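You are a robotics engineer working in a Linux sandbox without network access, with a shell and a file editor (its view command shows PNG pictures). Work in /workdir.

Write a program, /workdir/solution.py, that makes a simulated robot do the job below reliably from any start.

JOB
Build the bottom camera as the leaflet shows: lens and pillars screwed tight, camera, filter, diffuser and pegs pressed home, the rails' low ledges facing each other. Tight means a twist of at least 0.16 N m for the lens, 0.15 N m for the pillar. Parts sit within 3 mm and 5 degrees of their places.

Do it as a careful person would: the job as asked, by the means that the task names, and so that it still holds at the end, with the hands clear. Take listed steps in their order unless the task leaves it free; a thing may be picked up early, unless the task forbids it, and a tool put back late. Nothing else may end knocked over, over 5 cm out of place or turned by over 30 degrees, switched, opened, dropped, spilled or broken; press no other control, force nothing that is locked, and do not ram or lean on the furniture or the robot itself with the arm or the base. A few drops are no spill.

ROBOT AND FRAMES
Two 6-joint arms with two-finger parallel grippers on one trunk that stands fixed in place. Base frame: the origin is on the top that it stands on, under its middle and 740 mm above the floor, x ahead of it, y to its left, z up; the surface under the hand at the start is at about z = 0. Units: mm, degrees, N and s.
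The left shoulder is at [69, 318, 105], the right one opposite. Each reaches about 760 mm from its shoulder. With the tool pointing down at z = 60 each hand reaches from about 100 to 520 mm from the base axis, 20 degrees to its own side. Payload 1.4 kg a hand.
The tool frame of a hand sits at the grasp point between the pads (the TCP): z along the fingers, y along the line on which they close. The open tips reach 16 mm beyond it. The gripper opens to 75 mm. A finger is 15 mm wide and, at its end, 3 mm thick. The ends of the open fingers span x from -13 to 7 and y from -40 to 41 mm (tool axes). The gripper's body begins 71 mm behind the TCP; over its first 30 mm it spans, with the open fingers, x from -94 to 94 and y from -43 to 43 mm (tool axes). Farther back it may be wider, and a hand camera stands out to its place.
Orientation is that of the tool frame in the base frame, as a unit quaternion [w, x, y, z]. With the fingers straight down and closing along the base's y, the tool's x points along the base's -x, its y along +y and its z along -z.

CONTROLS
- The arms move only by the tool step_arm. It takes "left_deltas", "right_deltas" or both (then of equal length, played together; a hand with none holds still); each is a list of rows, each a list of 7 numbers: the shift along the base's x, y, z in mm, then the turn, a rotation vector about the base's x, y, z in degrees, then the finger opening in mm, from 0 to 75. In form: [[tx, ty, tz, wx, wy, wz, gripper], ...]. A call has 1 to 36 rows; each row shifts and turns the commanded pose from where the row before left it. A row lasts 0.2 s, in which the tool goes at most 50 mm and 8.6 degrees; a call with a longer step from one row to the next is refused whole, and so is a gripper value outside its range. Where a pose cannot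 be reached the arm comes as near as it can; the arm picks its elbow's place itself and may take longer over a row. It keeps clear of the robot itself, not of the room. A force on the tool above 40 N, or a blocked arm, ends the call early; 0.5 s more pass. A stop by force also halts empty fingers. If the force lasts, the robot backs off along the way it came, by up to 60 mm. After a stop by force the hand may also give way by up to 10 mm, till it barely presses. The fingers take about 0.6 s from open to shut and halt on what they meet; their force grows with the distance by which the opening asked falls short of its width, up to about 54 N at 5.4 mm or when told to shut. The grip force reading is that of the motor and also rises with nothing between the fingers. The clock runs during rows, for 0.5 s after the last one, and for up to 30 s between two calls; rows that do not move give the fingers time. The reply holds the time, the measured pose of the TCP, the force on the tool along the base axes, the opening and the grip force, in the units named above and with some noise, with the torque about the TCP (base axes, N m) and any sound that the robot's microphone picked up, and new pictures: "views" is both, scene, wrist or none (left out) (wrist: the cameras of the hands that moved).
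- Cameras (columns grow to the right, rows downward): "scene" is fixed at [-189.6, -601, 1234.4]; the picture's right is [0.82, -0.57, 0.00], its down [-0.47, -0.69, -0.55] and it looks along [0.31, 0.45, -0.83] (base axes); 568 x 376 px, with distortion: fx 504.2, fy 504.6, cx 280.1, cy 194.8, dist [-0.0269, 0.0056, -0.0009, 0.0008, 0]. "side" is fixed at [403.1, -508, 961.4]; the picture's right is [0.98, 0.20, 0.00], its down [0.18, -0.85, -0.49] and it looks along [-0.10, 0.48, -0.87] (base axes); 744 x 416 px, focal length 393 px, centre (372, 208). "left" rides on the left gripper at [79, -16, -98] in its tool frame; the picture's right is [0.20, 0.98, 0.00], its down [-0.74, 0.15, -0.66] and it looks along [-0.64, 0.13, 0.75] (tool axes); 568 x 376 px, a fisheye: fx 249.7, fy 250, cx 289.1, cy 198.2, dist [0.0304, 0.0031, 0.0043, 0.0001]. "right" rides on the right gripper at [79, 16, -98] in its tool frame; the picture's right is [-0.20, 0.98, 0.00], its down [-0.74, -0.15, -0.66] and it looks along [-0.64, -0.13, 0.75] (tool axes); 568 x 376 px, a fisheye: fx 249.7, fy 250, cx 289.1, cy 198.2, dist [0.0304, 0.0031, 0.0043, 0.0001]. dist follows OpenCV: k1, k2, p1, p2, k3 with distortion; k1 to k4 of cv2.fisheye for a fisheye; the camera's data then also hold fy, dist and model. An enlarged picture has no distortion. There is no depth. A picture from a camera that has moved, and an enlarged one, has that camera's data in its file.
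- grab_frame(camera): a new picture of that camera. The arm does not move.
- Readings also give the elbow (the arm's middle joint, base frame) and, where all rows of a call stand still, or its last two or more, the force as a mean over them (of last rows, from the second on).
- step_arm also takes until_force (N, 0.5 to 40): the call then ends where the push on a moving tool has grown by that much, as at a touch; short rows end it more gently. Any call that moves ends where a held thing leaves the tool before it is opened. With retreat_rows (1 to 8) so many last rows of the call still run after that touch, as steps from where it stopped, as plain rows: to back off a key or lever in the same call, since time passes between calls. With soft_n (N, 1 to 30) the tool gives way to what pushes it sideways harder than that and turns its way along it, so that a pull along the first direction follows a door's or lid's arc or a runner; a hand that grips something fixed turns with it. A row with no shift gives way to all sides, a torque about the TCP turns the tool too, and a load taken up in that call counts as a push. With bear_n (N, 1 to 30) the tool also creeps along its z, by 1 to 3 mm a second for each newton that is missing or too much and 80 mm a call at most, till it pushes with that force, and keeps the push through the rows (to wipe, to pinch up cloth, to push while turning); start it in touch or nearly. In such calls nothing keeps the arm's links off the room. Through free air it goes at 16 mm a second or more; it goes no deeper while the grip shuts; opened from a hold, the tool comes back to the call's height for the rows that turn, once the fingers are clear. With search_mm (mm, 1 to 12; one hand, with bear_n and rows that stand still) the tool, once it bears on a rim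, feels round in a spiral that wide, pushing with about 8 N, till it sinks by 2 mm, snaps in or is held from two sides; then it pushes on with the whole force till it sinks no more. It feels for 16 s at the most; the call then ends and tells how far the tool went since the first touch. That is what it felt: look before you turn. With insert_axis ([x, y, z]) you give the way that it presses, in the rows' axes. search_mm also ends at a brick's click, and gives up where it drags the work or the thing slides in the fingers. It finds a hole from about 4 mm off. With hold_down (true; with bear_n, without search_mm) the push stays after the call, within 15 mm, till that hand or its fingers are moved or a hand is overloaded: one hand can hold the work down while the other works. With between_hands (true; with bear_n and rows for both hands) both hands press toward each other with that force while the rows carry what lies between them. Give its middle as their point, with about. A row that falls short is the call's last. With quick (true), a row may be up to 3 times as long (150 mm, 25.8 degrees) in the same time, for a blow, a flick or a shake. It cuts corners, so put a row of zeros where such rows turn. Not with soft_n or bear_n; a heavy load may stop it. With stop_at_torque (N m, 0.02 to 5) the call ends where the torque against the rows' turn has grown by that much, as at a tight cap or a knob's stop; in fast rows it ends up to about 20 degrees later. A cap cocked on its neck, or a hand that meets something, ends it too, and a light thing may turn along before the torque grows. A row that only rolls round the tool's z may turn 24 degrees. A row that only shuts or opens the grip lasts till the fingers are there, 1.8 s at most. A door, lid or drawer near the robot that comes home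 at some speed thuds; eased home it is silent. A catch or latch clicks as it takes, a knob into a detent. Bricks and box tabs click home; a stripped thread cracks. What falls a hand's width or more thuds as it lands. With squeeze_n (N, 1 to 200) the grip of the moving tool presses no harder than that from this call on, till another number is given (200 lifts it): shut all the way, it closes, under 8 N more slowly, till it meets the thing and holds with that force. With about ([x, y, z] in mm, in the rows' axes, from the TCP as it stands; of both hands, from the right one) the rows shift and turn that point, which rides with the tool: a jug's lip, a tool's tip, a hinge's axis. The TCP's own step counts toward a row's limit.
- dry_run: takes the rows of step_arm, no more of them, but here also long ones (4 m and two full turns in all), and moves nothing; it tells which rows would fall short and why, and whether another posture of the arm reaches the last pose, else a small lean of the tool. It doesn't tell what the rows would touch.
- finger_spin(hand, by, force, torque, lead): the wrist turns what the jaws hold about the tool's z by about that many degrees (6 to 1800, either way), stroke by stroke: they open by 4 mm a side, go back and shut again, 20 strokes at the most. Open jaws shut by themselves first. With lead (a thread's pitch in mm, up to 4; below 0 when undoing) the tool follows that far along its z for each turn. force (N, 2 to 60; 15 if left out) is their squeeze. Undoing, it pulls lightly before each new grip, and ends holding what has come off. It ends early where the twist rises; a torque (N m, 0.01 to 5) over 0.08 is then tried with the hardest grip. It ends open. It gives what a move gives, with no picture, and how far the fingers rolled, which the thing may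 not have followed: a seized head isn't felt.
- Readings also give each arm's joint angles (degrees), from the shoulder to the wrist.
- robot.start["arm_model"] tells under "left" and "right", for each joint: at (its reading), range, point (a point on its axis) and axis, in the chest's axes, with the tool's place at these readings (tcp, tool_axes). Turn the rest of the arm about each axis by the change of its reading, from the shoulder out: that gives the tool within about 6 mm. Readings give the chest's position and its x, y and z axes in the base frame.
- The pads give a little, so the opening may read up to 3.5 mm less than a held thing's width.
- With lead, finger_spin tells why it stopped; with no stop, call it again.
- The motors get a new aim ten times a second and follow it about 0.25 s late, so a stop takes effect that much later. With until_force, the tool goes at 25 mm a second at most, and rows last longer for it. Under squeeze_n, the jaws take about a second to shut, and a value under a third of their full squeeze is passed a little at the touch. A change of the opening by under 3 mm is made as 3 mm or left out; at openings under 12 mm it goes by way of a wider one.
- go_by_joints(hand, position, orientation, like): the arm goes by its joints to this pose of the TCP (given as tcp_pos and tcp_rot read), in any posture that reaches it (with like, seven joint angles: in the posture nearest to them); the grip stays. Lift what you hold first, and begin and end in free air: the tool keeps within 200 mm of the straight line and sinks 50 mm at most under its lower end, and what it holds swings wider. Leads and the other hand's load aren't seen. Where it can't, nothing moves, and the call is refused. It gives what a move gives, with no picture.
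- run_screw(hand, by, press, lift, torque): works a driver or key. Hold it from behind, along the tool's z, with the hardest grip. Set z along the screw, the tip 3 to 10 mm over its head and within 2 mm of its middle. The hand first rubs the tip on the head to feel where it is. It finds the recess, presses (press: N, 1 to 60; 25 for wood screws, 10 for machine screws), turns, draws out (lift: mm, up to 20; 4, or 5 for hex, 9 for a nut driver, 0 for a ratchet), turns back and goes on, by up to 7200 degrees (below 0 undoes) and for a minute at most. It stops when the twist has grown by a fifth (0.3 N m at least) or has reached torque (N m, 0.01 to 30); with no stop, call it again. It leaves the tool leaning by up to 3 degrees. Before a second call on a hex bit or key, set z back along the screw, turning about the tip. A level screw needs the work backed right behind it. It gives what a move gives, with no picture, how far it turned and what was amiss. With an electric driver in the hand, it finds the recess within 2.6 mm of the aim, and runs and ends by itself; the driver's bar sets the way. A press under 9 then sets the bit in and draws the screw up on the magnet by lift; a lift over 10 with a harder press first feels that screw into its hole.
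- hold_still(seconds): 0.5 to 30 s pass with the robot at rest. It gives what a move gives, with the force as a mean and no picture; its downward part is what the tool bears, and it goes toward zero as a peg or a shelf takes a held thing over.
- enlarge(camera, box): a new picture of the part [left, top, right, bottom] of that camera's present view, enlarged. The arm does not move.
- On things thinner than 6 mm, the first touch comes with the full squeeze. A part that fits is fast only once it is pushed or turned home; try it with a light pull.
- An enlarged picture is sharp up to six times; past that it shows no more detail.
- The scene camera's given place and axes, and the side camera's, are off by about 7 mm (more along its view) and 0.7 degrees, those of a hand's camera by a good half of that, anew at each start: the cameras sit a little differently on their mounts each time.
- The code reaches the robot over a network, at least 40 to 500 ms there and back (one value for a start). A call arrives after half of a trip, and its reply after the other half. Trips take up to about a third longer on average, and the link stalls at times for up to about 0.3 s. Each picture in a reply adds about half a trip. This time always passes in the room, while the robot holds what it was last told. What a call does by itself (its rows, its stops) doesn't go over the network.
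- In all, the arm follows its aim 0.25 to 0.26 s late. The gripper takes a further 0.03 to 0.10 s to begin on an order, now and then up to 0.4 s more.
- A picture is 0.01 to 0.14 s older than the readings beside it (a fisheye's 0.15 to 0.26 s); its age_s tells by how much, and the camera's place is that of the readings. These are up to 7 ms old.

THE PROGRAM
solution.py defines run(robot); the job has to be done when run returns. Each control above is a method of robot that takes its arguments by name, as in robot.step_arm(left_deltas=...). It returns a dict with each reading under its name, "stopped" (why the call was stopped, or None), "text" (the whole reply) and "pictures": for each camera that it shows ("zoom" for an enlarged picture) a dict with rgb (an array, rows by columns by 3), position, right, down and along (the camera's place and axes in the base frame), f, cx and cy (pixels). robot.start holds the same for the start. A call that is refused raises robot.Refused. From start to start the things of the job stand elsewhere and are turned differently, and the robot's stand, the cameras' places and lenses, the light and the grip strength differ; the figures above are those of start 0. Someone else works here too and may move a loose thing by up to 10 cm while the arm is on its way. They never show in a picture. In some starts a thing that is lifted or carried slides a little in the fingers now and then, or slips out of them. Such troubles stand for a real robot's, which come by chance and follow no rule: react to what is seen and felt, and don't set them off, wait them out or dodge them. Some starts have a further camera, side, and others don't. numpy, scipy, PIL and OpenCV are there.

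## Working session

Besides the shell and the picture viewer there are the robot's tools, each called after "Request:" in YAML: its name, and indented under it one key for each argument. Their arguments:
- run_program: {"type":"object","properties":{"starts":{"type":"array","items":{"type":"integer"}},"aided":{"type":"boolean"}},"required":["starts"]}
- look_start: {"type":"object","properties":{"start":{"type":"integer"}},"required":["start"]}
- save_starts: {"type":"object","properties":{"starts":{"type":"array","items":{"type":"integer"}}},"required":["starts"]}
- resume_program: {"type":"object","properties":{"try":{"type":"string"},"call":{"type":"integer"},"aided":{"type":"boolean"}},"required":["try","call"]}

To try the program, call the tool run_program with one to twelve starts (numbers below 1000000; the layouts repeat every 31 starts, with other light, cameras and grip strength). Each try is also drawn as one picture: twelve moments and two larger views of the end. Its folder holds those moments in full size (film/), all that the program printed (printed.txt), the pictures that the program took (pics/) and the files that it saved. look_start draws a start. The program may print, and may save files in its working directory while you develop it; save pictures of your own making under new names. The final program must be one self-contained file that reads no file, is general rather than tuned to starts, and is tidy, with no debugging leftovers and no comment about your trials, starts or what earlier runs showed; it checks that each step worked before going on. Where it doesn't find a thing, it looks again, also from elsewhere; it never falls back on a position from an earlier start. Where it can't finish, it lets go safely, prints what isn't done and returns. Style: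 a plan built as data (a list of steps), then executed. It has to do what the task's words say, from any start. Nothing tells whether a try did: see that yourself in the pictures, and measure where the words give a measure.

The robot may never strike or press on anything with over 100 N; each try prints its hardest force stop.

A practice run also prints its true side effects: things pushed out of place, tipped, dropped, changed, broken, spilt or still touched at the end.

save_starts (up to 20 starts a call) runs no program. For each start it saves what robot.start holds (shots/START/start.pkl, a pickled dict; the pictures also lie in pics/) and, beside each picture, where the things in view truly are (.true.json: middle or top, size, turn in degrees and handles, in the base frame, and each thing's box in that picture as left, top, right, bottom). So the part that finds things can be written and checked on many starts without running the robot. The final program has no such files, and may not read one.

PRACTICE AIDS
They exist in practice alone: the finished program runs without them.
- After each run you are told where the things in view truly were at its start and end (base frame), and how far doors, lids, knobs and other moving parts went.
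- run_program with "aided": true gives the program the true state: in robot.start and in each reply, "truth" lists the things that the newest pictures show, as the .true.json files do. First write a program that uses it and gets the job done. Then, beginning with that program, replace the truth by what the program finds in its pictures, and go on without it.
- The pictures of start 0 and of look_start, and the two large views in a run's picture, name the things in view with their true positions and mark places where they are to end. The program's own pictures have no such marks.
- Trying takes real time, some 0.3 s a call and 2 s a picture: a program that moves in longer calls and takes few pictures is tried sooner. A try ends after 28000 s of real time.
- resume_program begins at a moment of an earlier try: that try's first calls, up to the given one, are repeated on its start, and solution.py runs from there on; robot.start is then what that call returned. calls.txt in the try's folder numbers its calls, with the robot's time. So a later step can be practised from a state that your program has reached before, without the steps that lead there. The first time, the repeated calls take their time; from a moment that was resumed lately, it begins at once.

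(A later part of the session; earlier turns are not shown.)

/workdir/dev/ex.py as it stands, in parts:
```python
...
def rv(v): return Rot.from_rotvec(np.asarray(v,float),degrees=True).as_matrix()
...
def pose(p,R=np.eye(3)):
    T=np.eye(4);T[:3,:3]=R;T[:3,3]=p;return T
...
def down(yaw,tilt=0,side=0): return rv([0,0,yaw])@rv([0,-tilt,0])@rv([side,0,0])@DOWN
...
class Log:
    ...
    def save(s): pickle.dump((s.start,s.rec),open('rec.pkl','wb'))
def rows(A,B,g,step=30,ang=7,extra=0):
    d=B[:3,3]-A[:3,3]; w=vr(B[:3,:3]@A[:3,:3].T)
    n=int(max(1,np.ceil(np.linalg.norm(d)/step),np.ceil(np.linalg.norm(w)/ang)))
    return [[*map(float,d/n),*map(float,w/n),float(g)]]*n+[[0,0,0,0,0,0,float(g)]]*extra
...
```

```bash
cd /workdir; cat $(ls -d runs/* | tail -1)/log.txt
```

```text
[ 350. -250.  200.] meas-cmd [ 25.4  -22.6  -45.9    0.34   1.38   0.23] fk-meas [-0.19 -0.32  0.28  0.06  0.06 -0.04] [3.8, -0.8, 1.1] [4.1, 21.7, 0.0, 72.2, 87.5, 89.5, 3.9] 1.2 0.61 None
t: 1.2
left_tcp_pos: [185.2, 628.9, 112.0]
left_tcp_rot: [-0.006, -0.011, 1.0, -0.002]
left_force: [-0.6, -0.1, -0.1]
left_wrist_torque: [-0.02, 0.02, 0.04]
left_grip_width: 75.0
left_grasp_force: 0.1
left_joint angles: [-62.6, 22.3, 0.0, 80.9, 77.3, 90.5, -61.4]
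left_elbow: [114.9, 407.1, 348.9]
right_tcp_pos: [375.4, -272.6, 154.1]
right_tcp_rot: [-0.012, -0.002, 1.0, 0.003]
right_force: [3.8, -0.8, 1.1]
right_wrist_torque: [0.02, 0.03, 0.03]
right_grip_width: 75.0
right_grasp_force: 0.1
right_joint angles: [4.1, 21.7, 0.0, 72.2, 87.5, 89.5, 3.9]
right_elbow: [178.1, -291.0, 350.1]
right hand out of reach, approached as far as the arm can: row 3 (row 3: joint 4 at its end (1 is at the shoulder); short by 24.0 mm and 0.0 degrees)
right joints allow a turn about the tool's z of: [120.0, -130.0]
chest position: [0.2, 0.0, 104.8]
chest axes: [[1.0, 0.0, 0.0], [0.0, 1.0, 0.0], [0.0, 0.0, 1.0]]
[ 350. -250.  200.] meas-cmd [ 25.4  -22.5  -45.1    0.46   1.26   0.23] fk-meas [-0.28 -0.35 -0.   -0.05  0.08 -0.14] [3.7, 0.0, 0.5] [4.1, 21.6, 0.0, 72.2, 87.5, 89.5, 4.0] 0.9 0.33 None
[ 350. -250.  200.] meas-cmd [ 25.4  -22.5  -45.1    0.46   1.26   0.23] fk-meas [-0.33  0.2  -0.   -0.05  0.08 -0.04] [4.3, 0.2, 0.7] [4.2, 21.6, 0.0, 72.2, 87.5, 89.5, 4.0] 0.8 0.34 None
[ 350. -250.  200.] meas-cmd [ 25.4  -22.5  -45.1    0.46   1.26   0.23] fk-meas [-0.33  0.2  -0.   -0.05  0.08 -0.04] [3.1, -0.8, 1.0] [4.2, 21.6, 0.0, 72.2, 87.5, 89.5, 4.0] 0.8 0.33 None
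[ 351. -250.  200.] meas-cmd [ 24.4  -22.7  -45.1    0.46   1.26   0.11] fk-meas [-0.28 -0.15 -0.   -0.05  0.08 -0.02] [3.3, 0.2, 0.7] [4.1, 21.6, 0.0, 72.2, 87.5, 89.5, 4.0] 0.9 0.34 None
[ 352. -250.  200.] meas-cmd [ 23.3  -22.4  -45.     0.46   1.26   0.23] fk-meas [-0.23  0.1  -0.1  -0.05  0.08 -0.04] [1.2, -0.2, 0.2] [4.2, 21.6, 0.0, 72.2, 87.5, 89.5, 4.0] 0.8 0.35 None
[ 353. -250.  200.] meas-cmd [ 22.3  -22.8  -45.     0.46   1.26   0.11] fk-meas [-0.18 -0.05 -0.1  -0.05  0.08 -0.02] [-0.5, -0.3, -2.0] [4.1, 21.6, 0.0, 72.2, 87.5, 89.5, 4.0] 0.9 0.6 None
[ 354. -250.  200.] meas-cmd [ 21.4  -22.7  -45.     0.46   1.26   0.11] fk-meas [ 0.06 -0.12  0.24 -0.04 -0.02 -0.02] [-2.0, -0.1, -3.0] [4.1, 21.6, 0.0, 72.1, 87.5, 89.5, 4.0] 0.8 0.34 None
[ 355. -250.  200.] meas-cmd [ 21.2  -22.5  -44.3    0.46   1.03   0.11] fk-meas [-0.06 -0.27  0.24 -0.03  0.01 -0.02] [-1.8, -0.4, -2.4] [4.1, 21.6, 0.0, 71.9, 87.5, 89.5, 4.0] 0.9 0.36 None
[ 356. -250.  200.] meas-cmd [ 21.4  -22.7  -42.7    0.46   0.69   0.11] fk-meas [ 0.09  0.02  0.04 -0.   -0.05 -0.02] [-3.4, -0.5, -1.6] [4.1, 21.6, 0.0, 71.5, 87.5, 89.5, 4.0] 0.8 0.32 None
[ 357. -250.  200.] meas-cmd [ 21.3  -22.7  -42.2    0.46   0.46   0.11] fk-meas [-0.05  0.08 -0.27  0.01  0.08 -0.02] [-3.2, -1.1, -1.8] [4.1, 21.7, 0.0, 71.3, 87.5, 89.5, 4.0] 0.8 0.32 None
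[ 358. -250.  200.] meas-cmd [ 21.   -22.4  -41.1    0.46   0.23   0.11] fk-meas [-0.16 -0.18 -0.24  0.02  0.11 -0.02] [-3.5, 0.2, -3.2] [4.1, 21.7, 0.0, 71.0, 87.6, 89.5, 4.0] 0.9 0.34 None
[ 357. -250.  200.] meas-cmd [ 22.   -22.2  -41.1    0.46   0.23   0.11] fk-meas [ 0.26 -0.35 -0.32  0.03  0.01 -0.02] [-3.7, -1.7, -2.4] [4.1, 21.7, 0.0, 71.0, 87.5, 89.5, 4.0] 0.8 0.54 None
[ 356. -250.  200.] meas-cmd [ 23.1  -22.2  -41.1    0.46   0.23   0.11] fk-meas [ 0.11  0.21 -0.32  0.03  0.01  0.08] [-0.2, -0.6, -0.9] [4.2, 21.7, 0.0, 71.0, 87.5, 89.5, 4.0] 0.8 0.32 None
[ 355. -250.  200.] meas-cmd [ 24.   -22.4  -41.     0.46   0.23   0.11] fk-meas [-0.16 -0.18 -0.34  0.02  0.11 -0.02] [-0.7, 0.0, -0.2] [4.1, 21.7, 0.0, 71.0, 87.6, 89.5, 4.0] 0.9 0.33 None
[ 354. -250.  200.] meas-cmd [ 25.   -22.2  -40.9    0.46   0.23   0.11] fk-meas [-0.3   0.17  0.09  0.03  0.01  0.08] [0.8, -0.2, 1.2] [4.2, 21.6, 0.0, 71.0, 87.6, 89.5, 4.0] 0.8 0.33 None
[ 353. -250.  200.] meas-cmd [ 25.9  -22.2  -40.9    0.46   0.23   0.11] fk-meas [-0.2   0.17  0.09  0.03  0.01  0.08] [0.1, 0.0, -0.5] [4.2, 21.6, 0.0, 71.0, 87.6, 89.5, 4.0] 0.9 0.35 None
[ 352. -250.  200.] meas-cmd [ 27.   -22.2  -40.9    0.46   0.23   0.11] fk-meas [ 0.12  0.2   0.01  0.03 -0.09  0.08] [2.5, 0.5, 2.1] [4.2, 21.6, 0.0, 71.0, 87.5, 89.5, 4.0] 0.9 0.35 None
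[ 351. -250.  200.] meas-cmd [ 28.   -22.5  -40.9    0.46   0.23   0.11] fk-meas [ 0.16 -0.06  0.01  0.03 -0.09 -0.02] [4.4, -0.8, 1.6] [4.1, 21.6, 0.0, 71.0, 87.5, 89.5, 4.0] 0.8 0.55 None
[ 350. -250.  200.] meas-cmd [ 27.9  -22.4  -41.6    0.46   0.46   0.11] fk-meas [ 0.26 -0.23 -0.35  0.01 -0.02 -0.02] [4.5, -0.1, 2.4] [4.1, 21.6, 0.0, 71.3, 87.5, 89.5, 4.0] 0.8 0.41 None
[ 349. -250.  200.] meas-cmd [ 27.8  -22.5  -43.1    0.46   0.8    0.11] fk-meas [ 0.02 -0.22 -0.26 -0.02  0.04 -0.02] [5.2, -0.6, 1.6] [4.1, 21.6, 0.0, 71.7, 87.5, 89.5, 4.0] 0.9 0.4 None
[ 348. -250.  200.] meas-cmd [ 27.4  -22.3  -42.8    0.46   0.92   0.11] fk-meas [ 0.09  0.04 -0.05 -0.02 -0.08  0.08] [5.7, -0.3, 1.5] [4.2, 21.3, 0.0, 72.0, 87.5, 89.5, 4.0] 0.8 0.44 None
[ 347. -250.  200.] meas-cmd [ 26.9  -22.6  -42.3    0.46   0.92   0.11] fk-meas [ 0.3   0.24 -0.05 -0.02 -0.08  0.08] [5.0, -0.3, 3.0] [4.2, 21.0, 0.0, 72.3, 87.5, 89.5, 4.0] 0.9 0.35 None
[ 346. -250.  200.] meas-cmd [ 27.5  -22.3  -42.7    0.46   1.03   0.11] fk-meas [-0.07 -0.12  0.16 -0.02 -0.09  0.08] [5.0, 0.4, 2.8] [4.2, 20.9, 0.0, 72.5, 87.5, 89.5, 4.0] 0.8 0.34 None
[ 346. -249.  200.] meas-cmd [ 26.7  -23.   -43.     0.46   1.15   0.  ] fk-meas [-0.04 -0.32  0.28 -0.03 -0.11 -0.01] [5.4, -1.1, 2.1] [4.2, 20.8, 0.0, 72.7, 87.5, 89.5, 4.2] 0.9 0.56 None
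[ 346. -248.  200.] meas-cmd [ 26.5  -23.7  -42.9    0.46   1.15   0.  ] fk-meas [ 0.12  0.    0.18 -0.03 -0.11 -0.01] [4.0, -0.7, 1.2] [4.3, 20.8, 0.0, 72.7, 87.5, 89.5, 4.3] 0.8 0.34 None
[ 346. -247.  200.] meas-cmd [ 26.5  -24.1  -42.8    0.46   1.15   0.  ] fk-meas [ 0.12 -0.52  0.08 -0.04 -0.11 -0.11] [4.7, -0.2, 1.3] [4.3, 20.8, 0.0, 72.7, 87.5, 89.5, 4.4] 0.8 0.34 None
[ 346. -246.  200.] meas-cmd [ 26.3  -24.7  -42.8    0.46   1.15   0.  ] fk-meas [ 0.27 -0.3   0.08 -0.04 -0.1  -0.11] [3.6, -0.1, 1.3] [4.4, 20.8, 0.0, 72.7, 87.5, 89.5, 4.5] 0.9 0.35 None
[ 346. -245.  200.] meas-cmd [ 26.1  -24.   -42.8    0.46   1.15   0.  ] fk-meas [-0.11 -0.24  0.16 -0.05 -0.   -0.01] [3.0, -0.1, 0.2] [4.7, 20.8, 0.0, 72.7, 87.6, 89.5, 4.7] 0.8 0.35 None
[ 346. -244.  200.] meas-cmd [ 26.1  -24.5  -42.7    0.46   1.15   0.  ] fk-meas [ 0.31 -0.63 -0.02 -0.04 -0.1  -0.11] [3.1, 0.4, 1.2] [4.7, 20.8, 0.0, 72.7, 87.5, 89.5, 4.8] 0.9 0.38 None
[ 346. -243.  200.] meas-cmd [ 25.9  -24.3  -42.6    0.46   1.15   0.  ] fk-meas [-0.07 -0.15 -0.04 -0.05 -0.    0.09] [2.5, -0.6, 0.7] [5.0, 20.8, 0.0, 72.7, 87.6, 89.5, 4.9] 0.8 0.55 None
[ 346. -242.  200.] meas-cmd [ 25.7  -24.3  -42.7    0.46   1.15   0.  ] fk-meas [-0.01  0.38  0.07  0.04  0.01  0.09] [2.8, -1.3, 0.6] [5.2, 20.8, 0.0, 72.7, 87.6, 89.4, 5.1] 0.9 0.36 None
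[ 346. -243.  200.] meas-cmd [ 25.7  -23.2  -42.7    0.46   1.15   0.  ] fk-meas [-0.01  0.35  0.08  0.04  0.01 -0.01] [4.0, 0.0, 0.2] [5.2, 20.8, 0.0, 72.7, 87.6, 89.4, 5.2] 0.8 0.42 None
[ 346. -244.  200.] meas-cmd [ 25.6  -22.5  -42.6    0.46   1.15   0.  ] fk-meas [ 0.17 -0.26 -0.03 -0.06 -0.   -0.01] [2.7, -0.1, -0.7] [5.1, 20.8, 0.0, 72.7, 87.6, 89.5, 5.1] 0.8 0.34 None
[ 346. -245.  200.] meas-cmd [ 25.8  -22.1  -42.5    0.46   1.15  -0.11] fk-meas [-0.03  0.34 -0.13 -0.06 -0.    0.11] [3.7, 1.6, 0.0] [5.1, 20.8, 0.0, 72.7, 87.6, 89.5, 5.1] 0.9 0.35 None
[ 346. -246.  200.] meas-cmd [ 25.8  -21.4  -42.5    0.46   1.15  -0.11] fk-meas [ 0.03  0.1  -0.13 -0.06 -0.    0.01] [3.6, 0.0, 0.4] [5.0, 20.8, 0.0, 72.7, 87.6, 89.5, 5.1] 0.8 0.35 None
[ 346. -247.  200.] meas-cmd [ 25.7  -20.4  -42.8    0.34   1.15  -0.23] fk-meas [ 0.18 -0.44  0.17  0.06 -0.    0.02] [2.6, 1.3, -0.1] [4.9, 20.8, 0.0, 72.7, 87.6, 89.5, 5.1] 0.8 0.61 None
[ 346. -248.  200.] meas-cmd [ 25.8  -19.8  -42.7    0.34   1.15  -0.23] fk-meas [-0.34 -0.08  0.23  0.06 -0.    0.02] [2.9, 0.6, 0.4] [4.9, 20.7, 0.0, 72.8, 87.6, 89.5, 5.1] 0.9 0.34 None
[ 346. -249.  200.] meas-cmd [ 25.9  -19.6  -42.5    0.34   1.15  -0.34] fk-meas [-0.39  0.17  0.03  0.06 -0.    0.04] [5.1, 0.7, 1.6] [4.8, 20.7, 0.0, 72.8, 87.6, 89.5, 5.1] 0.9 0.37 None
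[ 346. -250.  200.] meas-cmd [ 26.1  -19.5  -42.4    0.46   1.15  -0.46] fk-meas [-0.06 -0.06 -0.16 -0.04 -0.1   0.05] [4.3, 0.7, 1.1] [4.6, 20.7, 0.0, 72.8, 87.5, 89.5, 5.0] 0.8 0.37 None
[ 346. -251.  200.] meas-cmd [ 26.1  -18.9  -42.4    0.46   1.03  -0.57] fk-meas [-0.01 -0.2  -0.16 -0.04  0.01  0.07] [4.8, 1.0, 1.4] [4.5, 20.7, 0.0, 72.8, 87.5, 89.5, 5.0] 0.9 0.41 None
[ 346. -252.  200.] meas-cmd [ 26.2  -19.9  -42.4    0.46   1.03  -0.69] fk-meas [ 0.09 -0.53 -0.16 -0.04  0.01 -0.02] [4.3, 0.2, 1.3] [4.1, 20.7, 0.0, 72.8, 87.5, 89.5, 4.8] 0.8 0.36 None
[ 346. -253.  200.] meas-cmd [ 26.   -19.4  -42.3    0.46   1.15  -0.57] fk-meas [-0.13 -0.14 -0.17 -0.04 -0.01 -0.03] [3.1, 0.8, 1.0] [4.1, 20.7, 0.0, 72.8, 87.6, 89.5, 4.7] 0.8 0.55 None
[ 346. -254.  200.] meas-cmd [ 26.3  -19.2  -42.5    0.46   1.03  -0.57] fk-meas [ 0.03  0.07 -0.06 -0.03  0.01 -0.03] [5.7, 1.0, 2.1] [4.0, 20.7, 0.0, 72.8, 87.5, 89.5, 4.6] 0.9 0.34 None
[ 346. -254.  201.] meas-cmd [ 26.1  -19.2  -43.5    0.46   1.15  -0.57] fk-meas [-0.18  0.04  0.03 -0.04 -0.01 -0.03] [4.3, 0.4, 0.4] [4.0, 20.7, 0.0, 72.8, 87.6, 89.5, 4.6] 0.8 0.33 None
[ 346. -254.  202.] meas-cmd [ 25.9  -19.3  -44.4    0.46   1.15  -0.57] fk-meas [ 0.02  0.14 -0.07 -0.04 -0.01 -0.03] [3.9, 0.4, 1.5] [4.0, 20.7, 0.0, 72.8, 87.6, 89.5, 4.6] 0.8 0.34 None
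[ 346. -254.  203.] meas-cmd [ 25.9  -19.3  -45.4    0.46   1.15  -0.57] fk-meas [ 0.02  0.14 -0.07 -0.04 -0.01 -0.03] [4.3, 1.0, 0.5] [4.0, 20.7, 0.0, 72.8, 87.6, 89.5, 4.6] 0.9 0.34 None
[ 346. -254.  204.] meas-cmd [ 25.8  -19.4  -46.2    0.46   1.15  -0.57] fk-meas [ 0.02  0.23  0.24 -0.03 -0.11 -0.03] [4.6, 0.7, 0.6] [4.0, 20.6, 0.0, 72.8, 87.6, 89.5, 4.6] 0.8 0.33 None
[ 346. -254.  205.] meas-cmd [ 25.8  -19.4  -47.2    0.46   1.15  -0.57] fk-meas [ 0.02  0.23  0.24 -0.03 -0.11 -0.03] [3.8, 1.4, 0.7] [4.0, 20.6, 0.0, 72.8, 87.6, 89.5, 4.6] 0.8 0.34 None
[ 346. -254.  206.] meas-cmd [ 25.5  -19.6  -46.2    0.46   0.57  -0.46] fk-meas [-0.05  0.33  0.28 -0.    0.07 -0.05] [4.8, 0.5, 1.9] [4.0, 20.2, 0.0, 72.8, 87.6, 89.5, 4.5] 0.9 0.55 None
[ 346. -254.  207.] meas-cmd [ 25.5  -19.6  -47.2    0.46   0.57  -0.46] fk-meas [-0.01 -0.22  0.28 -0.    0.07 -0.15] [3.4, 1.0, 1.4] [3.9, 20.2, 0.0, 72.8, 87.6, 89.5, 4.5] 0.8 0.34 None
[ 346. -254.  208.] meas-cmd [ 25.4  -19.7  -48.1    0.46   0.57  -0.46] fk-meas [ 0.09 -0.12  0.18 -0.    0.07 -0.15] [4.6, 0.4, 1.3] [3.9, 20.2, 0.0, 72.8, 87.6, 89.5, 4.5] 0.9 0.34 None
[ 346. -254.  207.] meas-cmd [ 25.4  -19.7  -47.1    0.34   0.57  -0.46] fk-meas [ 0.09 -0.12  0.18  0.11  0.07 -0.15] [4.0, 1.4, 1.7] [3.9, 20.2, 0.0, 72.8, 87.6, 89.5, 4.5] 0.8 0.34 None
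[ 346. -254.  206.] meas-cmd [ 25.3  -19.7  -46.1    0.34   0.57  -0.46] fk-meas [-0.14 -0.21 -0.17  0.11  0.17 -0.05] [3.7, 0.9, 1.3] [3.9, 20.2, 0.0, 72.9, 87.6, 89.5, 4.4] 0.8 0.35 None
[ 346. -254.  205.] meas-cmd [ 25.3  -19.8  -45.2    0.34   0.57  -0.46] fk-meas [ 0.27 -0.09 -0.15  0.11  0.07 -0.05] [4.9, 1.0, 2.1] [3.9, 20.2, 0.0, 72.9, 87.5, 89.5, 4.4] 0.9 0.34 None
[ 346. -254.  204.] meas-cmd [ 24.2  -19.9  -45.2    0.34   0.92  -0.46] fk-meas [-0.07 -0.08 -0.05  0.09  0.02 -0.05] [5.4, 1.2, 1.4] [3.9, 20.1, 0.0, 73.3, 87.5, 89.5, 4.4] 0.8 0.55 None
[ 346. -254.  203.] meas-cmd [ 23.6  -20.   -45.2    0.34   1.15  -0.46] fk-meas [-0.07 -0.03 -0.18  0.08 -0.01 -0.05] [5.1, 1.2, 1.6] [3.9, 20.1, 0.0, 73.6, 87.4, 89.5, 4.4] 0.8 0.34 None
[ 346. -254.  202.] meas-cmd [ 24.1  -19.9  -44.5    0.46   1.03  -0.46] fk-meas [-0.15 -0.1   0.04 -0.03  0.01 -0.05] [4.3, 0.5, 1.8] [3.9, 20.1, 0.0, 73.6, 87.3, 89.5, 4.4] 0.9 0.35 None
[ 346. -254.  201.] meas-cmd [ 23.8  -20.2  -44.     0.46   1.03  -0.46] fk-meas [ 0.22  0.21  0.1  -0.03  0.01 -0.05] [4.4, 1.2, 2.4] [3.9, 20.1, 0.0, 73.7, 87.2, 89.5, 4.4] 0.8 0.37 None
[ 346. -254.  200.] meas-cmd [ 23.4  -20.   -44.7    0.46   1.15  -0.46] fk-meas [-0.19 -0.05 -0.55 -0.05  0.19 -0.05] [5.1, 1.0, 2.2] [3.9, 20.1, 0.0, 74.3, 86.9, 89.5, 4.4] 0.9 0.36 None
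[ 346. -254.  199.] meas-cmd [ 24.   -20.2  -44.2    0.46   1.03  -0.46] fk-meas [-0.39  0.18 -0.06 -0.04  0.11 -0.05] [4.3, 1.3, 1.6] [3.9, 20.0, 0.0, 74.4, 86.7, 89.5, 4.4] 0.8 0.35 None
[ 346. -254.  198.] meas-cmd [ 24.4  -20.1  -44.5    0.34   1.03  -0.46] fk-meas [-0.16  0.12 -0.15  0.08  0.01 -0.05] [4.5, 1.0, 2.4] [3.9, 20.0, 0.0, 74.7, 86.3, 89.5, 4.4] 0.9 0.6 None
[ 346. -254.  197.] meas-cmd [ 24.   -19.9  -45.3    0.34   1.15  -0.46] fk-meas [ 0.1  -0.09 -0.    0.08 -0.01 -0.05] [5.0, 0.8, 2.2] [3.9, 20.0, 0.0, 75.1, 86.0, 89.5, 4.4] 0.8 0.33 None
[ 346. -254.  196.] meas-cmd [ 23.6  -20.   -45.2    0.34   1.15  -0.46] fk-meas [-0.16 -0.03 -0.17  0.07  0.09 -0.05] [4.8, 0.6, 2.5] [3.9, 19.9, 0.0, 75.5, 85.8, 89.5, 4.4] 0.8 0.35 None
[ 250. -100.  150.] meas-cmd [ 23.6  -20.9  -39.5    0.38   0.81   0.49] fk-meas [0.03 0.13 0.04 0.01 0.   0.1 ] [1.8, 1.1, 1.6] [38.3, 11.4, 0.0, 95.4, 73.6, 89.2, 7.7] 2.1 0.83 None
   e [-23.6   20.9   39.5   -0.38  -0.81  -0.49]
[226.4 -79.1 189.5] meas-cmd [ 26.4  -19.7  -48.     0.46   0.95   0.76] fk-meas [0.08 0.3  0.35 0.06 0.   0.13] [0.3, -0.4, -1.4] [44.0, 10.9, 0.0, 88.8, 80.3, 89.8, 13.6] 1.0 0.43 None
   e [-2.8  -1.2   8.5  -0.08 -0.14 -0.27]
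[223.6 -80.3 198. ] meas-cmd [ 24.6  -22.   -48.8   -0.18   1.61   0.3 ] fk-meas [ 0.45  0.2   0.13  0.02 -0.15 -0.05] [0.7, 1.0, -2.1] [44.1, 10.5, 0.0, 87.7, 82.6, 90.1, 14.6] 0.9 0.6 None
   e [ 1.8   2.3   0.8   0.65 -0.66  0.45]
[225.4 -78.  198.8] meas-cmd [ 22.2  -23.4  -47.3   -0.56   1.63  -0.04] fk-meas [ 0.39 -0.04 -0.07  0.   -0.09  0.04] [1.1, -0.1, -0.3] [44.4, 10.0, 0.0, 87.7, 82.5, 90.3, 14.7] 0.8 0.43 None
   e [ 2.4   1.4  -1.5   0.36 -0.02  0.34]
[227.8 -76.6 197.3] meas-cmd [ 20.1  -24.8  -45.8   -0.92   1.65  -0.38] fk-meas [-0.11  0.16 -0.05  0.08 -0.02  0.04] [-0.9, 0.1, -1.6] [44.4, 10.0, 0.0, 87.7, 82.5, 90.2, 14.7] 0.9 0.36 None
   e [ 2.1   1.4  -1.5   0.36 -0.02  0.34]
[229.9 -75.2 195.8] meas-cmd [ 19.4  -25.1  -44.6   -0.87   1.43  -0.71] fk-meas [-0.27  0.17 -0.05 -0.06 -0.06  0.14] [-0.8, 0.2, -1.4] [44.4, 10.0, 0.0, 87.7, 82.1, 90.2, 14.6] 0.8 0.36 None
[ 450. -200.  120.] meas-cmd [ 26.6  -24.3  -38.8    0.    -1.38   0.46] fk-meas [ 0.45 -0.23 -0.14  0.04 -0.13 -0.06] [-6.2, -2.1, -2.5] [9.4, 46.4, 0.0, 49.3, 82.8, 90.2, 9.0] 2.5 0.97 None
   e [-26.6   24.3   38.8    0.     1.38  -0.46]
[ 423.4 -175.7  158.8] meas-cmd [ 34.7  -32.6  -66.2   -0.1    0.     0.92] fk-meas [-0.18  0.06  0.31  0.03  0.04  0.04] [5.1, 1.0, 0.2] [11.7, 45.6, 0.0, 48.5, 87.3, 89.8, 11.2] 1.0 0.63 None
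   e [-8.1   8.3  27.4   0.11 -1.38 -0.46]
[ 415.3 -167.4  186.2] meas-cmd [ 40.2  -40.1  -82.2    0.11   0.23   0.57] fk-meas [-0.17  0.14  0.28 -0.05 -0.08  0.04] [7.6, 0.8, 1.9] [11.8, 43.5, 0.0, 49.3, 87.3, 89.8, 12.1] 0.8 0.35 None
   e [-5.5   7.5  16.   -0.23 -0.23  0.34]
[ 409.8 -159.9  202.2] meas-cmd [ 39.6  -43.6  -93.6    0.22   0.57   0.34] fk-meas [ 0.16  0.4   0.15  0.02 -0.    0.03] [7.4, 1.0, 1.8] [12.5, 42.4, 0.0, 50.2, 87.7, 89.8, 12.7] 1.1 0.42 None
   e [ 0.6   3.5  11.4  -0.11 -0.34  0.23]
[ 410.4 -156.4  213.6] meas-cmd [  37.6   -46.6  -104.9     0.33    1.15   -0.  ] fk-meas [-0.    0.43 -0.27 -0.05  0.06  0.04] [4.6, 0.2, -0.2] [12.6, 42.3, 0.0, 50.5, 87.8, 89.8, 12.9] 0.9 0.36 None
   e [ 2.    3.   11.3  -0.11 -0.57  0.34]
[ 412.4 -153.4  224.9] meas-cmd [  35.7   -49.1  -113.1     0.56    1.26   -0.23] fk-meas [-0.14 -0.08 -0.05 -0.06  0.03 -0.07] [5.1, 0.3, 1.2] [12.6, 41.8, 0.0, 50.5, 87.8, 89.8, 12.9] 1.0 0.43 None
[ 300. -500.  150.] meas-cmd [  27.    -45.9  -101.9    -0.02   -0.26    0.25] fk-meas [0.08 0.49 0.21 0.09 0.05 0.04] [-3.9, 1.9, -0.7] [-44.5, 31.0, 0.0, 82.5, 66.4, 89.8, 15.2] 3.2 1.27 None
   e [-27.    45.9  101.9    0.02   0.26  -0.25]
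[ 273.  -454.1  251.9] meas-cmd [  31.2   -52.4  -111.9     0.44   -0.39   -0.  ] fk-meas [-0.13 -0.24 -0.39 -0.09  0.08 -0.05] [-0.7, -0.4, -0.8] [-42.8, 20.3, 0.0, 77.3, 82.6, 89.7, 17.5] 1.5 0.83 None
   e [-4.2   6.5  10.   -0.45  0.13  0.26]
[ 268.8 -447.6  261.9] meas-cmd [  31.5   -47.7  -113.4     1.51    0.32    0.25] fk-meas [ 0.12 -0.21 -0.13 -0.04 -0.01 -0.06] [0.3, -1.2, -1.7] [-41.8, 19.1, 0.0, 77.1, 85.0, 89.7, 18.0] 0.8 0.37 None
   e [-0.3  -4.7   1.5  -1.07 -0.71 -0.25]
[ 268.5 -452.3  263.4] meas-cmd [  30.7   -43.9  -112.6     2.31    0.78   -0.  ] fk-meas [ 0.14 -0.07  0.   -0.11 -0.    0.15] [0.3, -0.3, -1.3] [-42.0, 18.7, 0.0, 77.0, 85.1, 89.8, 18.1] 0.8 0.35 None
   e [ 0.8  -3.8  -0.8  -0.8  -0.47  0.26]
[ 269.3 -456.1  262.6] meas-cmd [  31.3   -42.2  -111.      2.41    0.73   -0.25] fk-meas [-0.12 -0.13  0.25 -0.09 -0.08  0.05] [1.2, -1.0, -0.4] [-42.1, 18.4, 0.0, 77.0, 84.5, 89.9, 18.1] 0.9 0.34 None
   e [-0.6  -1.7  -1.6  -0.1   0.06  0.26]
[ 268.7 -457.8  261. ] meas-cmd [  32.4   -42.2  -109.6     2.03    0.55   -0.51] fk-meas [-0.07  0.3   0.18  0.03 -0.04  0.05] [1.3, -0.8, -0.9] [-42.1, 18.4, 0.0, 77.0, 84.2, 90.1, 18.1] 0.8 0.34 None
[ 350. -300.  300.] meas-cmd [ -12.1  -134.3  -135.2     0.     -0.58  -34.44] fk-meas [ 0.11  0.15 -0.04 -0.01 -0.03 -0.06] [2.0, -1.8, -0.8] [-26.9, 18.2, 0.0, 74.2, 87.0, 89.9, 7.6] 1.7 0.65 None
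   e [ 12.1  134.3  135.2    0.     0.58  34.44]
[ 362.1 -165.7  435.2] meas-cmd [ -25.   -266.4  -269.6    -0.03   -1.05  -68.52] fk-meas [ 0.31 -0.11 -0.12  0.05  0.04  0.08] [1.6, -2.2, -0.5] [-26.6, 18.1, 0.0, 74.2, 87.3, 89.9, 7.4] 0.8 0.61 None
   e [ 12.9  132.1  134.4    0.     0.47  34.08]
[375.  -33.6 569.6] meas-cmd [ -37.1  -396.7  -402.4     0.15   -1.74 -101.87] fk-meas [-0.05  0.09  0.28 -0.06 -0.1  -0.05] [1.6, -0.5, -1.2] [-26.2, 17.7, 0.0, 74.2, 87.3, 89.9, 7.2] 0.9 0.37 None
   e [ 12.1  130.3  132.8    0.     0.7   33.35]
[387.1  96.7 702.4] meas-cmd [ -49.6  -526.4  -532.1     0.75   -3.12 -134.64] fk-meas [-0.11  0.21  0.19  0.1   0.06 -0.03] [2.4, -1.4, -0.8] [-26.1, 17.1, 0.0, 74.2, 87.3, 89.8, 6.7] 0.8 0.38 None
   e [ 12.5  129.7  129.7    0.12   1.51  32.77]
[399.6 226.4 832.1] meas-cmd [ -61.   -652.9  -660.5    -0.06   -3.96 -166.71] fk-meas [ 0.02  0.24 -0.12 -0.04  0.03 -0.05] [3.9, -1.6, -0.2] [-25.4, 16.9, 0.0, 74.2, 87.3, 89.9, 6.7] 0.9 0.38 None
   e [ 11.4  126.5  128.4    0.12   1.63  32.05]
[411.  352.9 960.5] meas-cmd [ -72.1  -776.9  -786.2     0.5     4.27  161.67] fk-meas [ 0.09  0.35  0.17  0.09 -0.03  0.07] [2.5, -1.7, 1.3] [-24.9, 16.3, 0.0, 74.2, 87.3, 89.9, 6.5] 0.9 0.4 None
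[300. -50. 100.] meas-cmd [  12.4  -454.8   -80.      5.63    0.74 -142.02] fk-meas [0.28 0.24 0.07 0.09 0.01 0.06] [1.7, 0.0, 4.3] [-42.4, 23.4, 0.0, 100.5, 54.6, 85.9, 9.7] 2.7 1.22 stopped in row 11 (right hand): the force on the tool passed its limit at 49 N (the readings are from after the stop); the commanded pose is now the measured one
   e [-12.4  454.8   80.    -5.63  -0.74 142.02]
[287.6 404.8 180. ] meas-cmd [   6.6  -451.4   -88.      8.08    1.57 -142.59] fk-meas [-0.59 -0.04 -0.31 -0.1   0.05 -0.06] [-3.1, -3.6, -0.3] [52.0, 22.1, 0.0, 85.5, 70.6, 90.5, -37.3] 4.8 2.15 None
   e [ 5.8  -3.4   8.   -1.22  1.54  0.65]
[293.4 401.4 188. ] meas-cmd [   5.7  -451.2   -86.2     4.78   -1.77 -142.09] fk-meas [-0.18 -0.01 -0.05 -0.   -0.02  0.05] [-3.1, -3.3, -1.8] [51.2, 23.6, 0.0, 81.3, 74.9, 90.5, -39.5] 0.9 0.37 None
   e [ 0.9  -0.2  -1.8   0.16  0.49 -0.65]
[294.3 401.2 186.2] meas-cmd [   5.4  -454.8   -85.5     2.67   -2.65 -141.29] fk-meas [-0.03 -0.05  0.19  0.1   0.01 -0.11] [-3.4, -3.9, -0.2] [50.7, 24.2, 0.0, 80.8, 76.0, 90.4, -40.0] 0.8 0.57 None
   e [ 0.3   3.6  -0.7   1.13 -0.32 -0.81]
[294.6 404.8 185.5] meas-cmd [   5.2  -457.4   -84.7     2.69   -0.73 -140.64] fk-meas [-0.33  0.2   0.35 -0.   -0.04  0.05] [-2.7, -3.2, -1.1] [50.8, 24.2, 0.0, 80.7, 75.9, 90.3, -39.9] 0.9 0.37 None
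   e [ 0.2   2.6  -0.8   0.81 -0.32 -0.65]
[294.8 407.4 184.7] meas-cmd [   6.4  -456.6   -84.4     3.76    1.35 -140.54] fk-meas [ 0.53 -0.01  0.13 -0.07 -0.04  0.02] [-1.1, -2.4, 0.0] [50.7, 24.2, 0.0, 80.7, 74.9, 90.1, -39.4] 0.8 0.37 None
{'stopped': None, 'text': 'right hand would fall short: row 1, 2 (row 1: joint 4 at its end (1 is at the shoulder); short by 188.0 mm and 0.0 degrees; no clear posture reaches the last pose from here)', 'right hand would fall short': 'row 1, 2 (row 1: joint 4 at its end (1 is at the shoulder); short by 188.0 mm and 0.0 degrees; no clear posture reaches the last pose from here)', 'pictures': {}}
t: 94.7
left_tcp_pos: [185.2, 628.9, 112.1]
left_tcp_rot: [-0.006, -0.011, 1.0, -0.001]
left_force: [-0.3, 0.2, 0.7]
left_mean force: [-0.14, -0.23, -0.14]
left_wrist_torque: [0.01, -0.03, -0.04]
left_grip_width: 75.0
left_grasp_force: 0.1
left_joint angles: [-62.6, 22.3, 0.0, 80.9, 77.3, 90.6, -61.4]
left_elbow: [114.9, 407.1, 348.9]
right_tcp_pos: [301.7, -48.1, 100.1]
right_tcp_rot: [0.003, -0.707, 0.708, 0.001]
right_force: [-1.2, -0.9, 0.5]
right_mean force: [-0.86, -0.69, 0.22]
right_wrist_torque: [-0.06, -0.02, 0.02]
right_grip_width: 75.0
right_grasp_force: 0.0
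right_joint angles: [50.8, 24.2, 0.0, 80.7, 74.7, 90.0, -39.1]
right_elbow: [140.9, -200.9, 346.0]
chest position: [0.2, 0.0, 104.8]
chest axes: [[1.0, 0.0, 0.0], [0.0, 1.0, 0.0], [0.0, 0.0, 1.0]]
stops so far: 1, the hardest at 49 N
```

```bash
cd /workdir; cat > dev/kin.py <<'EOF'
from ex import *
def Rz(a):
    c,s=np.cos(np.radians(a)),np.sin(np.radians(a)); return np.array([[c,-s,0],[s,c,0],[0,0,1.]])
class Kin:
    def __init__(s,m,chest):
        k=[0,1,3,4,5,6]
        s.at=np.array(m['at'])[k]; s.lim=np.array(m['range'])[k]
        s.P=np.array(m['point'])[k]+chest; A=np.array(m['axis'])[k]; s.A=A/np.linalg.norm(A,axis=1)[:,None]
        u,_,vt=np.linalg.svd(np.array(m['tool_axes']).T)
        s.T0=pose(np.array(m['tcp'])+chest,u@vt)
        t=np.linalg.lstsq(np.c_[s.A[4],-s.A[5]],s.P[5]-s.P[4],rcond=None)[0]
        W=s.P[4]+t[0]*s.A[4]
        s.Wt=s.T0[:3,:3].T@(W-s.T0[:3,3])
        s.base=s.P[0,:2]; s.r0=np.linalg.norm(s.P[1,:2]-s.base); s.z0=s.P[1,2]
        s.L=[np.linalg.norm(s.P[2]-s.P[1]),np.linalg.norm(s.P[3]-s.P[2]),np.linalg.norm(W-s.P[3])]
        s.sign=np.ones(6); s.c0=s.canon(s.T0)
        for j in range(6):
            q=s.at.copy(); q[j]+=1; s.sign[j]=np.sign((s.canon(s.fk(q))-s.c0)[j])
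    def frames(s,q):
        T=np.eye(4); out=[]
        for p,a,x in zip(s.P,s.A,q-s.at):
            R=rv(a*x); T=T@pose(p-R@p,R); out.append(T)
        return out
    def fk(s,q): return s.frames(q)[-1]@s.T0
    def jac(s,q):
        F=s.frames(q); p=(F[-1]@s.T0)[:3,3]
        J=np.zeros((6,6))
        for j,T in enumerate(F):
            a=T[:3,:3]@s.A[j]; o=T[:3,:3]@s.P[j]+T[:3,3]
            J[:3,j]=np.cross(a,p-o)*np.pi/180; J[3:,j]=a
        return J
    def canon(s,T):
        R=T[...,:3,:3]; W=T[...,:3,3]+R@s.Wt
        dx,dy=W[...,0]-s.base[0],W[...,1]-s.base[1]; psi=np.arctan2(dy,dx); c,n=np.cos(psi)[...,None],np.sin(psi)[...,None]
        Rr,Rt,Rv=c*R[...,0,:]+n*R[...,1,:],-n*R[...,0,:]+c*R[...,1,:],R[...,2,:]
        sig=np.arcsin(np.clip(Rt[...,2],-1,1)); tau=np.arctan2(Rr[...,2],-Rv[...,2]); rho=np.arctan2(Rt[...,0],Rt[...,1])
        r=np.hypot(dx,dy)-s.L[2]*np.sin(tau)-s.r0; z=W[...,2]+s.L[2]*np.cos(tau)-s.z0
        d=np.hypot(r,z); e=np.arctan2(z,r)
        with np.errstate(invalid='ignore'):
            a=e+np.arccos((s.L[0]**2+d*d-s.L[1]**2)/(2*s.L[0]*d)); b=e-np.arccos((s.L[1]**2+d*d-s.L[0]**2)/(2*s.L[1]*d))
        return np.degrees(np.stack([psi,a,b-a,tau-b,sig,rho],-1))
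    def ik(s,T): return s.at+s.sign*(s.canon(T)-s.c0)
    def margin(s,T):
        q=s.ik(T); return np.nan_to_num(np.minimum(q-s.lim[:,0],s.lim[:,1]-q).min(-1),nan=-99)
def Q(r,h): return np.array(r[h+'_joint angles'])[[0,1,3,4,5,6]]
EOF
cat > /tmp/t.py <<'EOF'
import sys; sys.path.insert(0,'/workdir/dev')
from kin import *
d=pickle.load(open('/workdir/shots/0/start.pkl','rb'))
for h in ('left','right'):
    K=Kin(d['arm_model'][h],np.array([0,0,105.]))
    print(K.Wt,K.L,K.r0,K.z0,K.sign,K.at-K.sign*K.c0)
    for i in range(3):
        q=K.at+np.random.uniform(-30,30,6); print(K.ik(K.fk(q))-q)
print('reach r range by z (rows), tilt (cols), roll 0')
for z in (10,40,70,100,130,160,190,250,300):
    s=''
    for t in (-40,-20,0,10,20,30,45,60):
        rr=np.arange(20,800,5.)
        ok=K.margin(np.array([pose([60+r,-300,z],down(0,t)) for r in rr]))>2
        s+=f'{t}:{rr[ok].min():.0f}-{rr[ok].max():.0f}'.ljust(14) if ok.any() else f'{t}:-'.ljust(14)
    print(z,s)
EOF
python3 /tmp/t.py
```

```text
[ -44.1    -0.01 -166.28] [np.float64(264.0969140296797), np.float64(252.22587099661288), np.float64(74.0748535098509)] 19.948182874637972 105.0 [-1. -1. -1. -1.  1. -1.] [-0.01 89.99 13.77 76.24 90.   -0.01]
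[-0.   -0.01  0.02 -0.01  0.   -0.  ]
[-0.    0.   -0.01  0.    0.   -0.  ]
[ 0.    0.01 -0.01  0.01 -0.    0.  ]
[ -44.03   -0.02 -166.32] [np.float64(264.0531196558753), np.float64(252.2224018599458), np.float64(73.97976427810067)] 20.00099997500125 105.0 [ 1. -1. -1. -1. -1.  1.] [-0.   90.   13.75 76.24 90.   -0.  ]
[ 0.  0.  0. -0.  0.  0.]
[ 0.    0.    0.01 -0.01 -0.   -0.  ]
[ 0.  0. -0. -0.  0.  0.]
reach r range by z (rows), tilt (cols), roll 0
10 -40:20-235    -20:20-350    0:20-465      10:20-510     20:20-555     30:65-600     45:135-660    60:280-715    
40 -40:20-195    -20:20-325    0:20-450      10:20-500     20:25-545     30:50-590     45:120-655    60:185-710    
70 -40:20-140    -20:20-285    0:20-430      10:25-485     20:30-530     30:50-580     45:100-645    60:175-705    
100 -40:-         -20:65-225    0:45-405      10:45-470     20:45-520     30:50-565     45:90-635     60:160-695    
130 -40:-         -20:-         0:85-365      10:70-445     20:60-500     30:50-550     45:90-620     60:135-685    
160 -40:-         -20:-         0:150-300     10:105-410    20:80-480     30:65-530     45:90-605     60:125-675    
190 -40:-         -20:-         0:-           10:155-355    20:110-450    30:85-510     45:90-585     60:125-660    
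250 -40:-         -20:-         0:-           10:-          20:240-320    30:145-450    45:90-540     60:125-620    
300 -40:-         -20:-         0:-           10:-          20:-          30:285-305    45:125-485    60:125-580    
```

```bash
cd /workdir; cat > dev/mv.py <<'EOF'
from kin import *
CAM={}
class Arm:
    def __init__(s,R,h):
        s.R=R;s.h=h;s.K=Kin(R.start['arm_model'][h],np.array([0,0,105.]));s.C=tcp(R.start,h);s.g=75
        p=R.start['pictures'][h]; s.cam=np.linalg.inv(s.C)@pose(p['position'],np.array([p['right'],p['down'],p['along']]).T)
    @property
    def M(s): return tcp(s.R.last,s.h)
    @property
    def q(s): return Q(s.R.last,s.h)
    def path(s,Ts,g=None,extra=0,**k):
        if g is not None: s.g=g
        rr=[]
        for T in Ts:
            assert s.K.margin(T)>0.2,(T,s.K.ik(T))
            rr+=rows(s.C,T,s.g,45,8.4); s.C=T
        rr+=[[0,0,0,0,0,0,s.g]]*extra
        for i in range(0,len(rr),36):
            r=s.R.step_arm(**{s.h+'_deltas':rr[i:i+36]},**k)
            if r['stopped']:
                s.R.p('STOP',r['stopped']); s.C=s.M; break
        return r
    def jmove(s,T,**k):
        a,b=s.K.ik(s.C),s.K.ik(T); A=s.C
        n=1
        while True:
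            Ts=[s.K.fk(a+(b-a)*i/n) for i in range(1,n)]+[T]
            e=np.array([err(x,y) for x,y in zip(Ts,[A]+Ts)])
            if np.linalg.norm(e[:,:3],axis=1).max()<44 and np.linalg.norm(e[:,3:],axis=1).max()<8.3: break
            n+=1
        return s.path(Ts,**k)
    def lmove(s,T,step=30,**k):
        e=err(T,s.C); n=int(max(1,np.ceil(np.linalg.norm(e[:3])/step),np.ceil(np.linalg.norm(e[3:])/8)))
        return s.path([pose(s.C[:3,3]+e[:3]*i/n,rv(e[3:]*i/n)@s.C[:3,:3]) for i in range(1,n+1)],**k)
    def fish(s,X,T=None):
        p=s.R.start['pictures'][s.h]; T=(s.M if T is None else T)@s.cam
        d=(np.atleast_2d(X)-T[:3,3])@T[:3,:3]; r=np.hypot(d[:,0],d[:,1]); th=np.arctan2(r,d[:,2])
        td=th*(1+sum(k*th**(2*i+2) for i,k in enumerate(p['dist'])))
        return np.c_[p['cx']+p['f']*td*d[:,0]/r,p['cy']+p['fy']*td*d[:,1]/r]
    def zoom(s,X,rad):
        u,v=s.fish(X)[0]; w=max(20,250*rad/np.linalg.norm(np.array(X)-(s.M@s.cam)[:3,3]))
        return s.R.enlarge(camera=s.h,box=[float(max(0,u-w)),float(max(0,v-w)),float(min(568,u+w)),float(min(376,v+w))])
def fixzoom(R,cam,X,k):
    p=R.start['pictures'][cam];H,W=p['rgb'].shape[:2]
    d=np.array(X,float)-p['position']; u,v=p['cx']+p['f']*(d@p['right'])/(d@p['along']), p['cy']+p['f']*(d@p['down'])/(d@p['along'])
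    u=min(max(u,W/2/k),W-W/2/k); v=min(max(v,H/2/k),H-H/2/k)
    return R.enlarge(camera=cam,box=[u-W/2/k,v-H/2/k,u+W/2/k,v+H/2/k])
EOF
cat > solution.py <<'EOF'
import sys; sys.path.insert(0,'/workdir/dev')
from mv import *
def run(robot):
    R=Log(robot); rng=np.random.default_rng(1)
    B=np.array([t['centre'] for t in robot.start['truth'] if t['name']=='camera base'][0])
    arms={h:Arm(R,h) for h in ('left','right')}
    for h,a in arms.items():
        sg=1 if h=='left' else -1
        a.park=pose([200,sg*450,220],down(sg*45,30)); a.jmove(a.park)
        r=R.go_by_joints(hand=h,position=list(map(float,a.park[:3,3])),orientation=list(map(float,np.roll(Rot.from_matrix(a.park[:3,:3]).as_quat(),1))))
        R.p('gbj',err(a.M,a.park),r['stopped'])
    for h,a in arms.items():
        n=0;tries=0
        while n<45 and tries<200000:
            tries+=1
            q=rng.uniform(a.K.lim[:,0]+4,a.K.lim[:,1]-4)
            P=np.r_[B[:2]+rng.uniform(-260,260,2),rng.uniform(70,260)]
            T=pose(P,down(rng.uniform(-180,180),rng.uniform(-40,45),rng.uniform(-30,30)))
            if not(150<P[0]<400) or a.K.margin(T)<3: continue
            if np.hypot(*(P[:2]-a.K.base))<150 or P[2]<(90 if np.hypot(*(P-B)[:2])<130 else 125): continue
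            Wp=T@np.r_[a.K.Wt,1]
            if Wp[0]>430 or Wp[0]<130 or sg*0: continue
            uv=a.fish(B,T)[0]; dist=np.linalg.norm((T@a.cam)[:3,3]-B)
            if not(180<uv[0]<390 and 90<uv[1]<190 and 170<dist<400): continue
            qa,qb=a.K.ik(a.C),a.K.ik(T)
            mid=[a.K.fk(qa+(qb-qa)*t) for t in np.linspace(0,1,12)]
            if min(min(m[2,3],(m@a.cam)[2,3]-20) for m in mid)<89 or max(m[0,3] for m in mid)>420: continue
            r=a.jmove(T,views='wrist',extra=1); a.zoom(B,150); n+=1
            R.rec.append(('cmd',{'hand':h},{'C':a.C.copy()},0))
            R.p(h,n,a.q-a.K.ik(a.C),a.q,r[h+'_force'])
            if n%8==0:
                for c in ('scene','side'): fixzoom(R,c,a.M@np.array([-20,0,-70,1])[:,None].ravel()[:4] if 0 else (a.M@np.array([-20,0,-70,1]))[:3],3.5)
        a.lmove(pose(a.C[:3,3],a.C[:3,:3])); a.jmove(a.park)
    R.save()
EOF
```

```text
(no output)
```

Request:
run_program:
  starts: [0,7]
  aided: true

```text
start 0: the program ran to its end; ended at 361 s after 208 calls; force stops 0; side effects: none; picture: runs/005_start0/film.png
truly, at the start (base frame, mm): camera base middle [321.0, 129.0, 13.0], turned -90.0 degrees; carrier plate middle [341.0, -121.0, 22.0], turned -67.0 degrees; ring light middle [210.0, -368.0, 14.0], turned 118.0 degrees; board rail middle [193.0, 178.0, 8.0], turned -90.0 degrees; board rail middle [459.0, 91.0, 8.0], turned -78.0 degrees; camera middle [274.0, 295.0, 23.0], turned 29.0 degrees; lens middle [226.0, 567.0, 17.0], turned 123.0 degrees; lens filter middle [264.0, 483.0, 6.0], turned 12.0 degrees; pillar middle [265.0, 375.0, 13.0], turned 160.0 degrees; pillar middle [360.0, 367.0, 13.0], turned 99.0 degrees; pillar middle [73.0, 484.0, 13.0], turned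 -133.0 degrees; pillar middle [442.0, 599.0, 13.0], turned 156.0 degrees; diffuser ring middle [559.0, -111.0, 8.0], turned -87.0 degrees; brass peg middle [447.0, 499.0, 40.0], turned -82.0 degrees; brass peg middle [454.0, 450.0, 40.0], turned -82.0 degrees; brass peg middle [461.0, 400.0, 40.0], turned -82.0 degrees
truly, at the end (base frame, mm): camera base middle [321.0, 129.0, 13.0], turned -90.0 degrees; carrier plate middle [341.0, -121.0, 22.0], turned -67.0 degrees; ring light middle [210.0, -368.0, 14.0], turned 118.0 degrees; board rail middle [193.0, 178.0, 8.0], turned -90.0 degrees; board rail middle [459.0, 91.0, 8.0], turned -78.0 degrees; camera middle [274.0, 295.0, 23.0], turned 29.0 degrees; lens middle [226.0, 567.0, 17.0], turned 123.0 degrees; lens filter middle [264.0, 483.0, 6.0], turned 12.0 degrees; pillar middle [265.0, 375.0, 13.0], turned 160.0 degrees; pillar middle [360.0, 367.0, 13.0], turned 99.0 degrees; pillar middle [73.0, 484.0, 13.0], turned -133.0 degrees; pillar middle [442.0, 599.0, 13.0], turned 156.0 degrees; diffuser ring middle [559.0, -111.0, 8.0], turned -87.0 degrees; brass peg middle [447.0, 499.0, 40.0], turned -82.0 degrees; brass peg middle [454.0, 450.0, 40.0], turned -82.0 degrees; brass peg middle [461.0, 400.0, 40.0], turned -82.0 degrees

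start 7: the program ran to its end; ended at 371 s after 208 calls; force stops 0; side effects: none; picture: runs/005_start7/film.png
truly, at the start (base frame, mm): camera base middle [336.0, 86.0, 13.0], turned -177.0 degrees; carrier plate middle [291.0, -90.0, 22.0], turned -168.0 degrees; ring light middle [301.0, -282.0, 14.0], turned -160.0 degrees; board rail middle [392.0, 307.0, 8.0], turned -103.0 degrees; board rail middle [509.0, 98.0, 8.0], turned -102.0 degrees; camera middle [147.0, 212.0, 23.0], turned 100.0 degrees; lens middle [464.0, 222.0, 17.0], turned -141.0 degrees; lens filter middle [311.0, 351.0, 6.0], turned -71.0 degrees; pillar middle [285.0, 447.0, 13.0], turned 74.0 degrees; pillar middle [304.0, 243.0, 13.0], turned -175.0 degrees; pillar middle [443.0, 578.0, 13.0], turned -105.0 degrees; pillar middle [130.0, 489.0, 13.0], turned -25.0 degrees; diffuser ring middle [512.0, -311.0, 8.0], turned -138.0 degrees; brass peg middle [479.0, 472.0, 40.0], turned -96.0 degrees; brass peg middle [474.0, 422.0, 40.0], turned -96.0 degrees; brass peg middle [469.0, 372.0, 40.0], turned -96.0 degrees
truly, at the end (base frame, mm): camera base middle [336.0, 86.0, 13.0], turned -177.0 degrees; carrier plate middle [291.0, -90.0, 22.0], turned -168.0 degrees; ring light middle [301.0, -282.0, 14.0], turned -160.0 degrees; board rail middle [392.0, 307.0, 8.0], turned -103.0 degrees; board rail middle [509.0, 98.0, 8.0], turned -102.0 degrees; camera middle [147.0, 212.0, 23.0], turned 100.0 degrees; lens middle [464.0, 222.0, 17.0], turned -141.0 degrees; lens filter middle [311.0, 351.0, 6.0], turned -71.0 degrees; pillar middle [285.0, 447.0, 13.0], turned 74.0 degrees; pillar middle [304.0, 243.0, 13.0], turned -175.0 degrees; pillar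 middle [443.0, 578.0, 13.0], turned -105.0 degrees; pillar middle [130.0, 489.0, 13.0], turned -25.0 degrees; diffuser ring middle [512.0, -311.0, 8.0], turned -138.0 degrees; brass peg middle [479.0, 472.0, 40.0], turned -96.0 degrees; brass peg middle [474.0, 422.0, 40.0], turned -96.0 degrees; brass peg middle [469.0, 372.0, 40.0], turned -96.0 degrees
```

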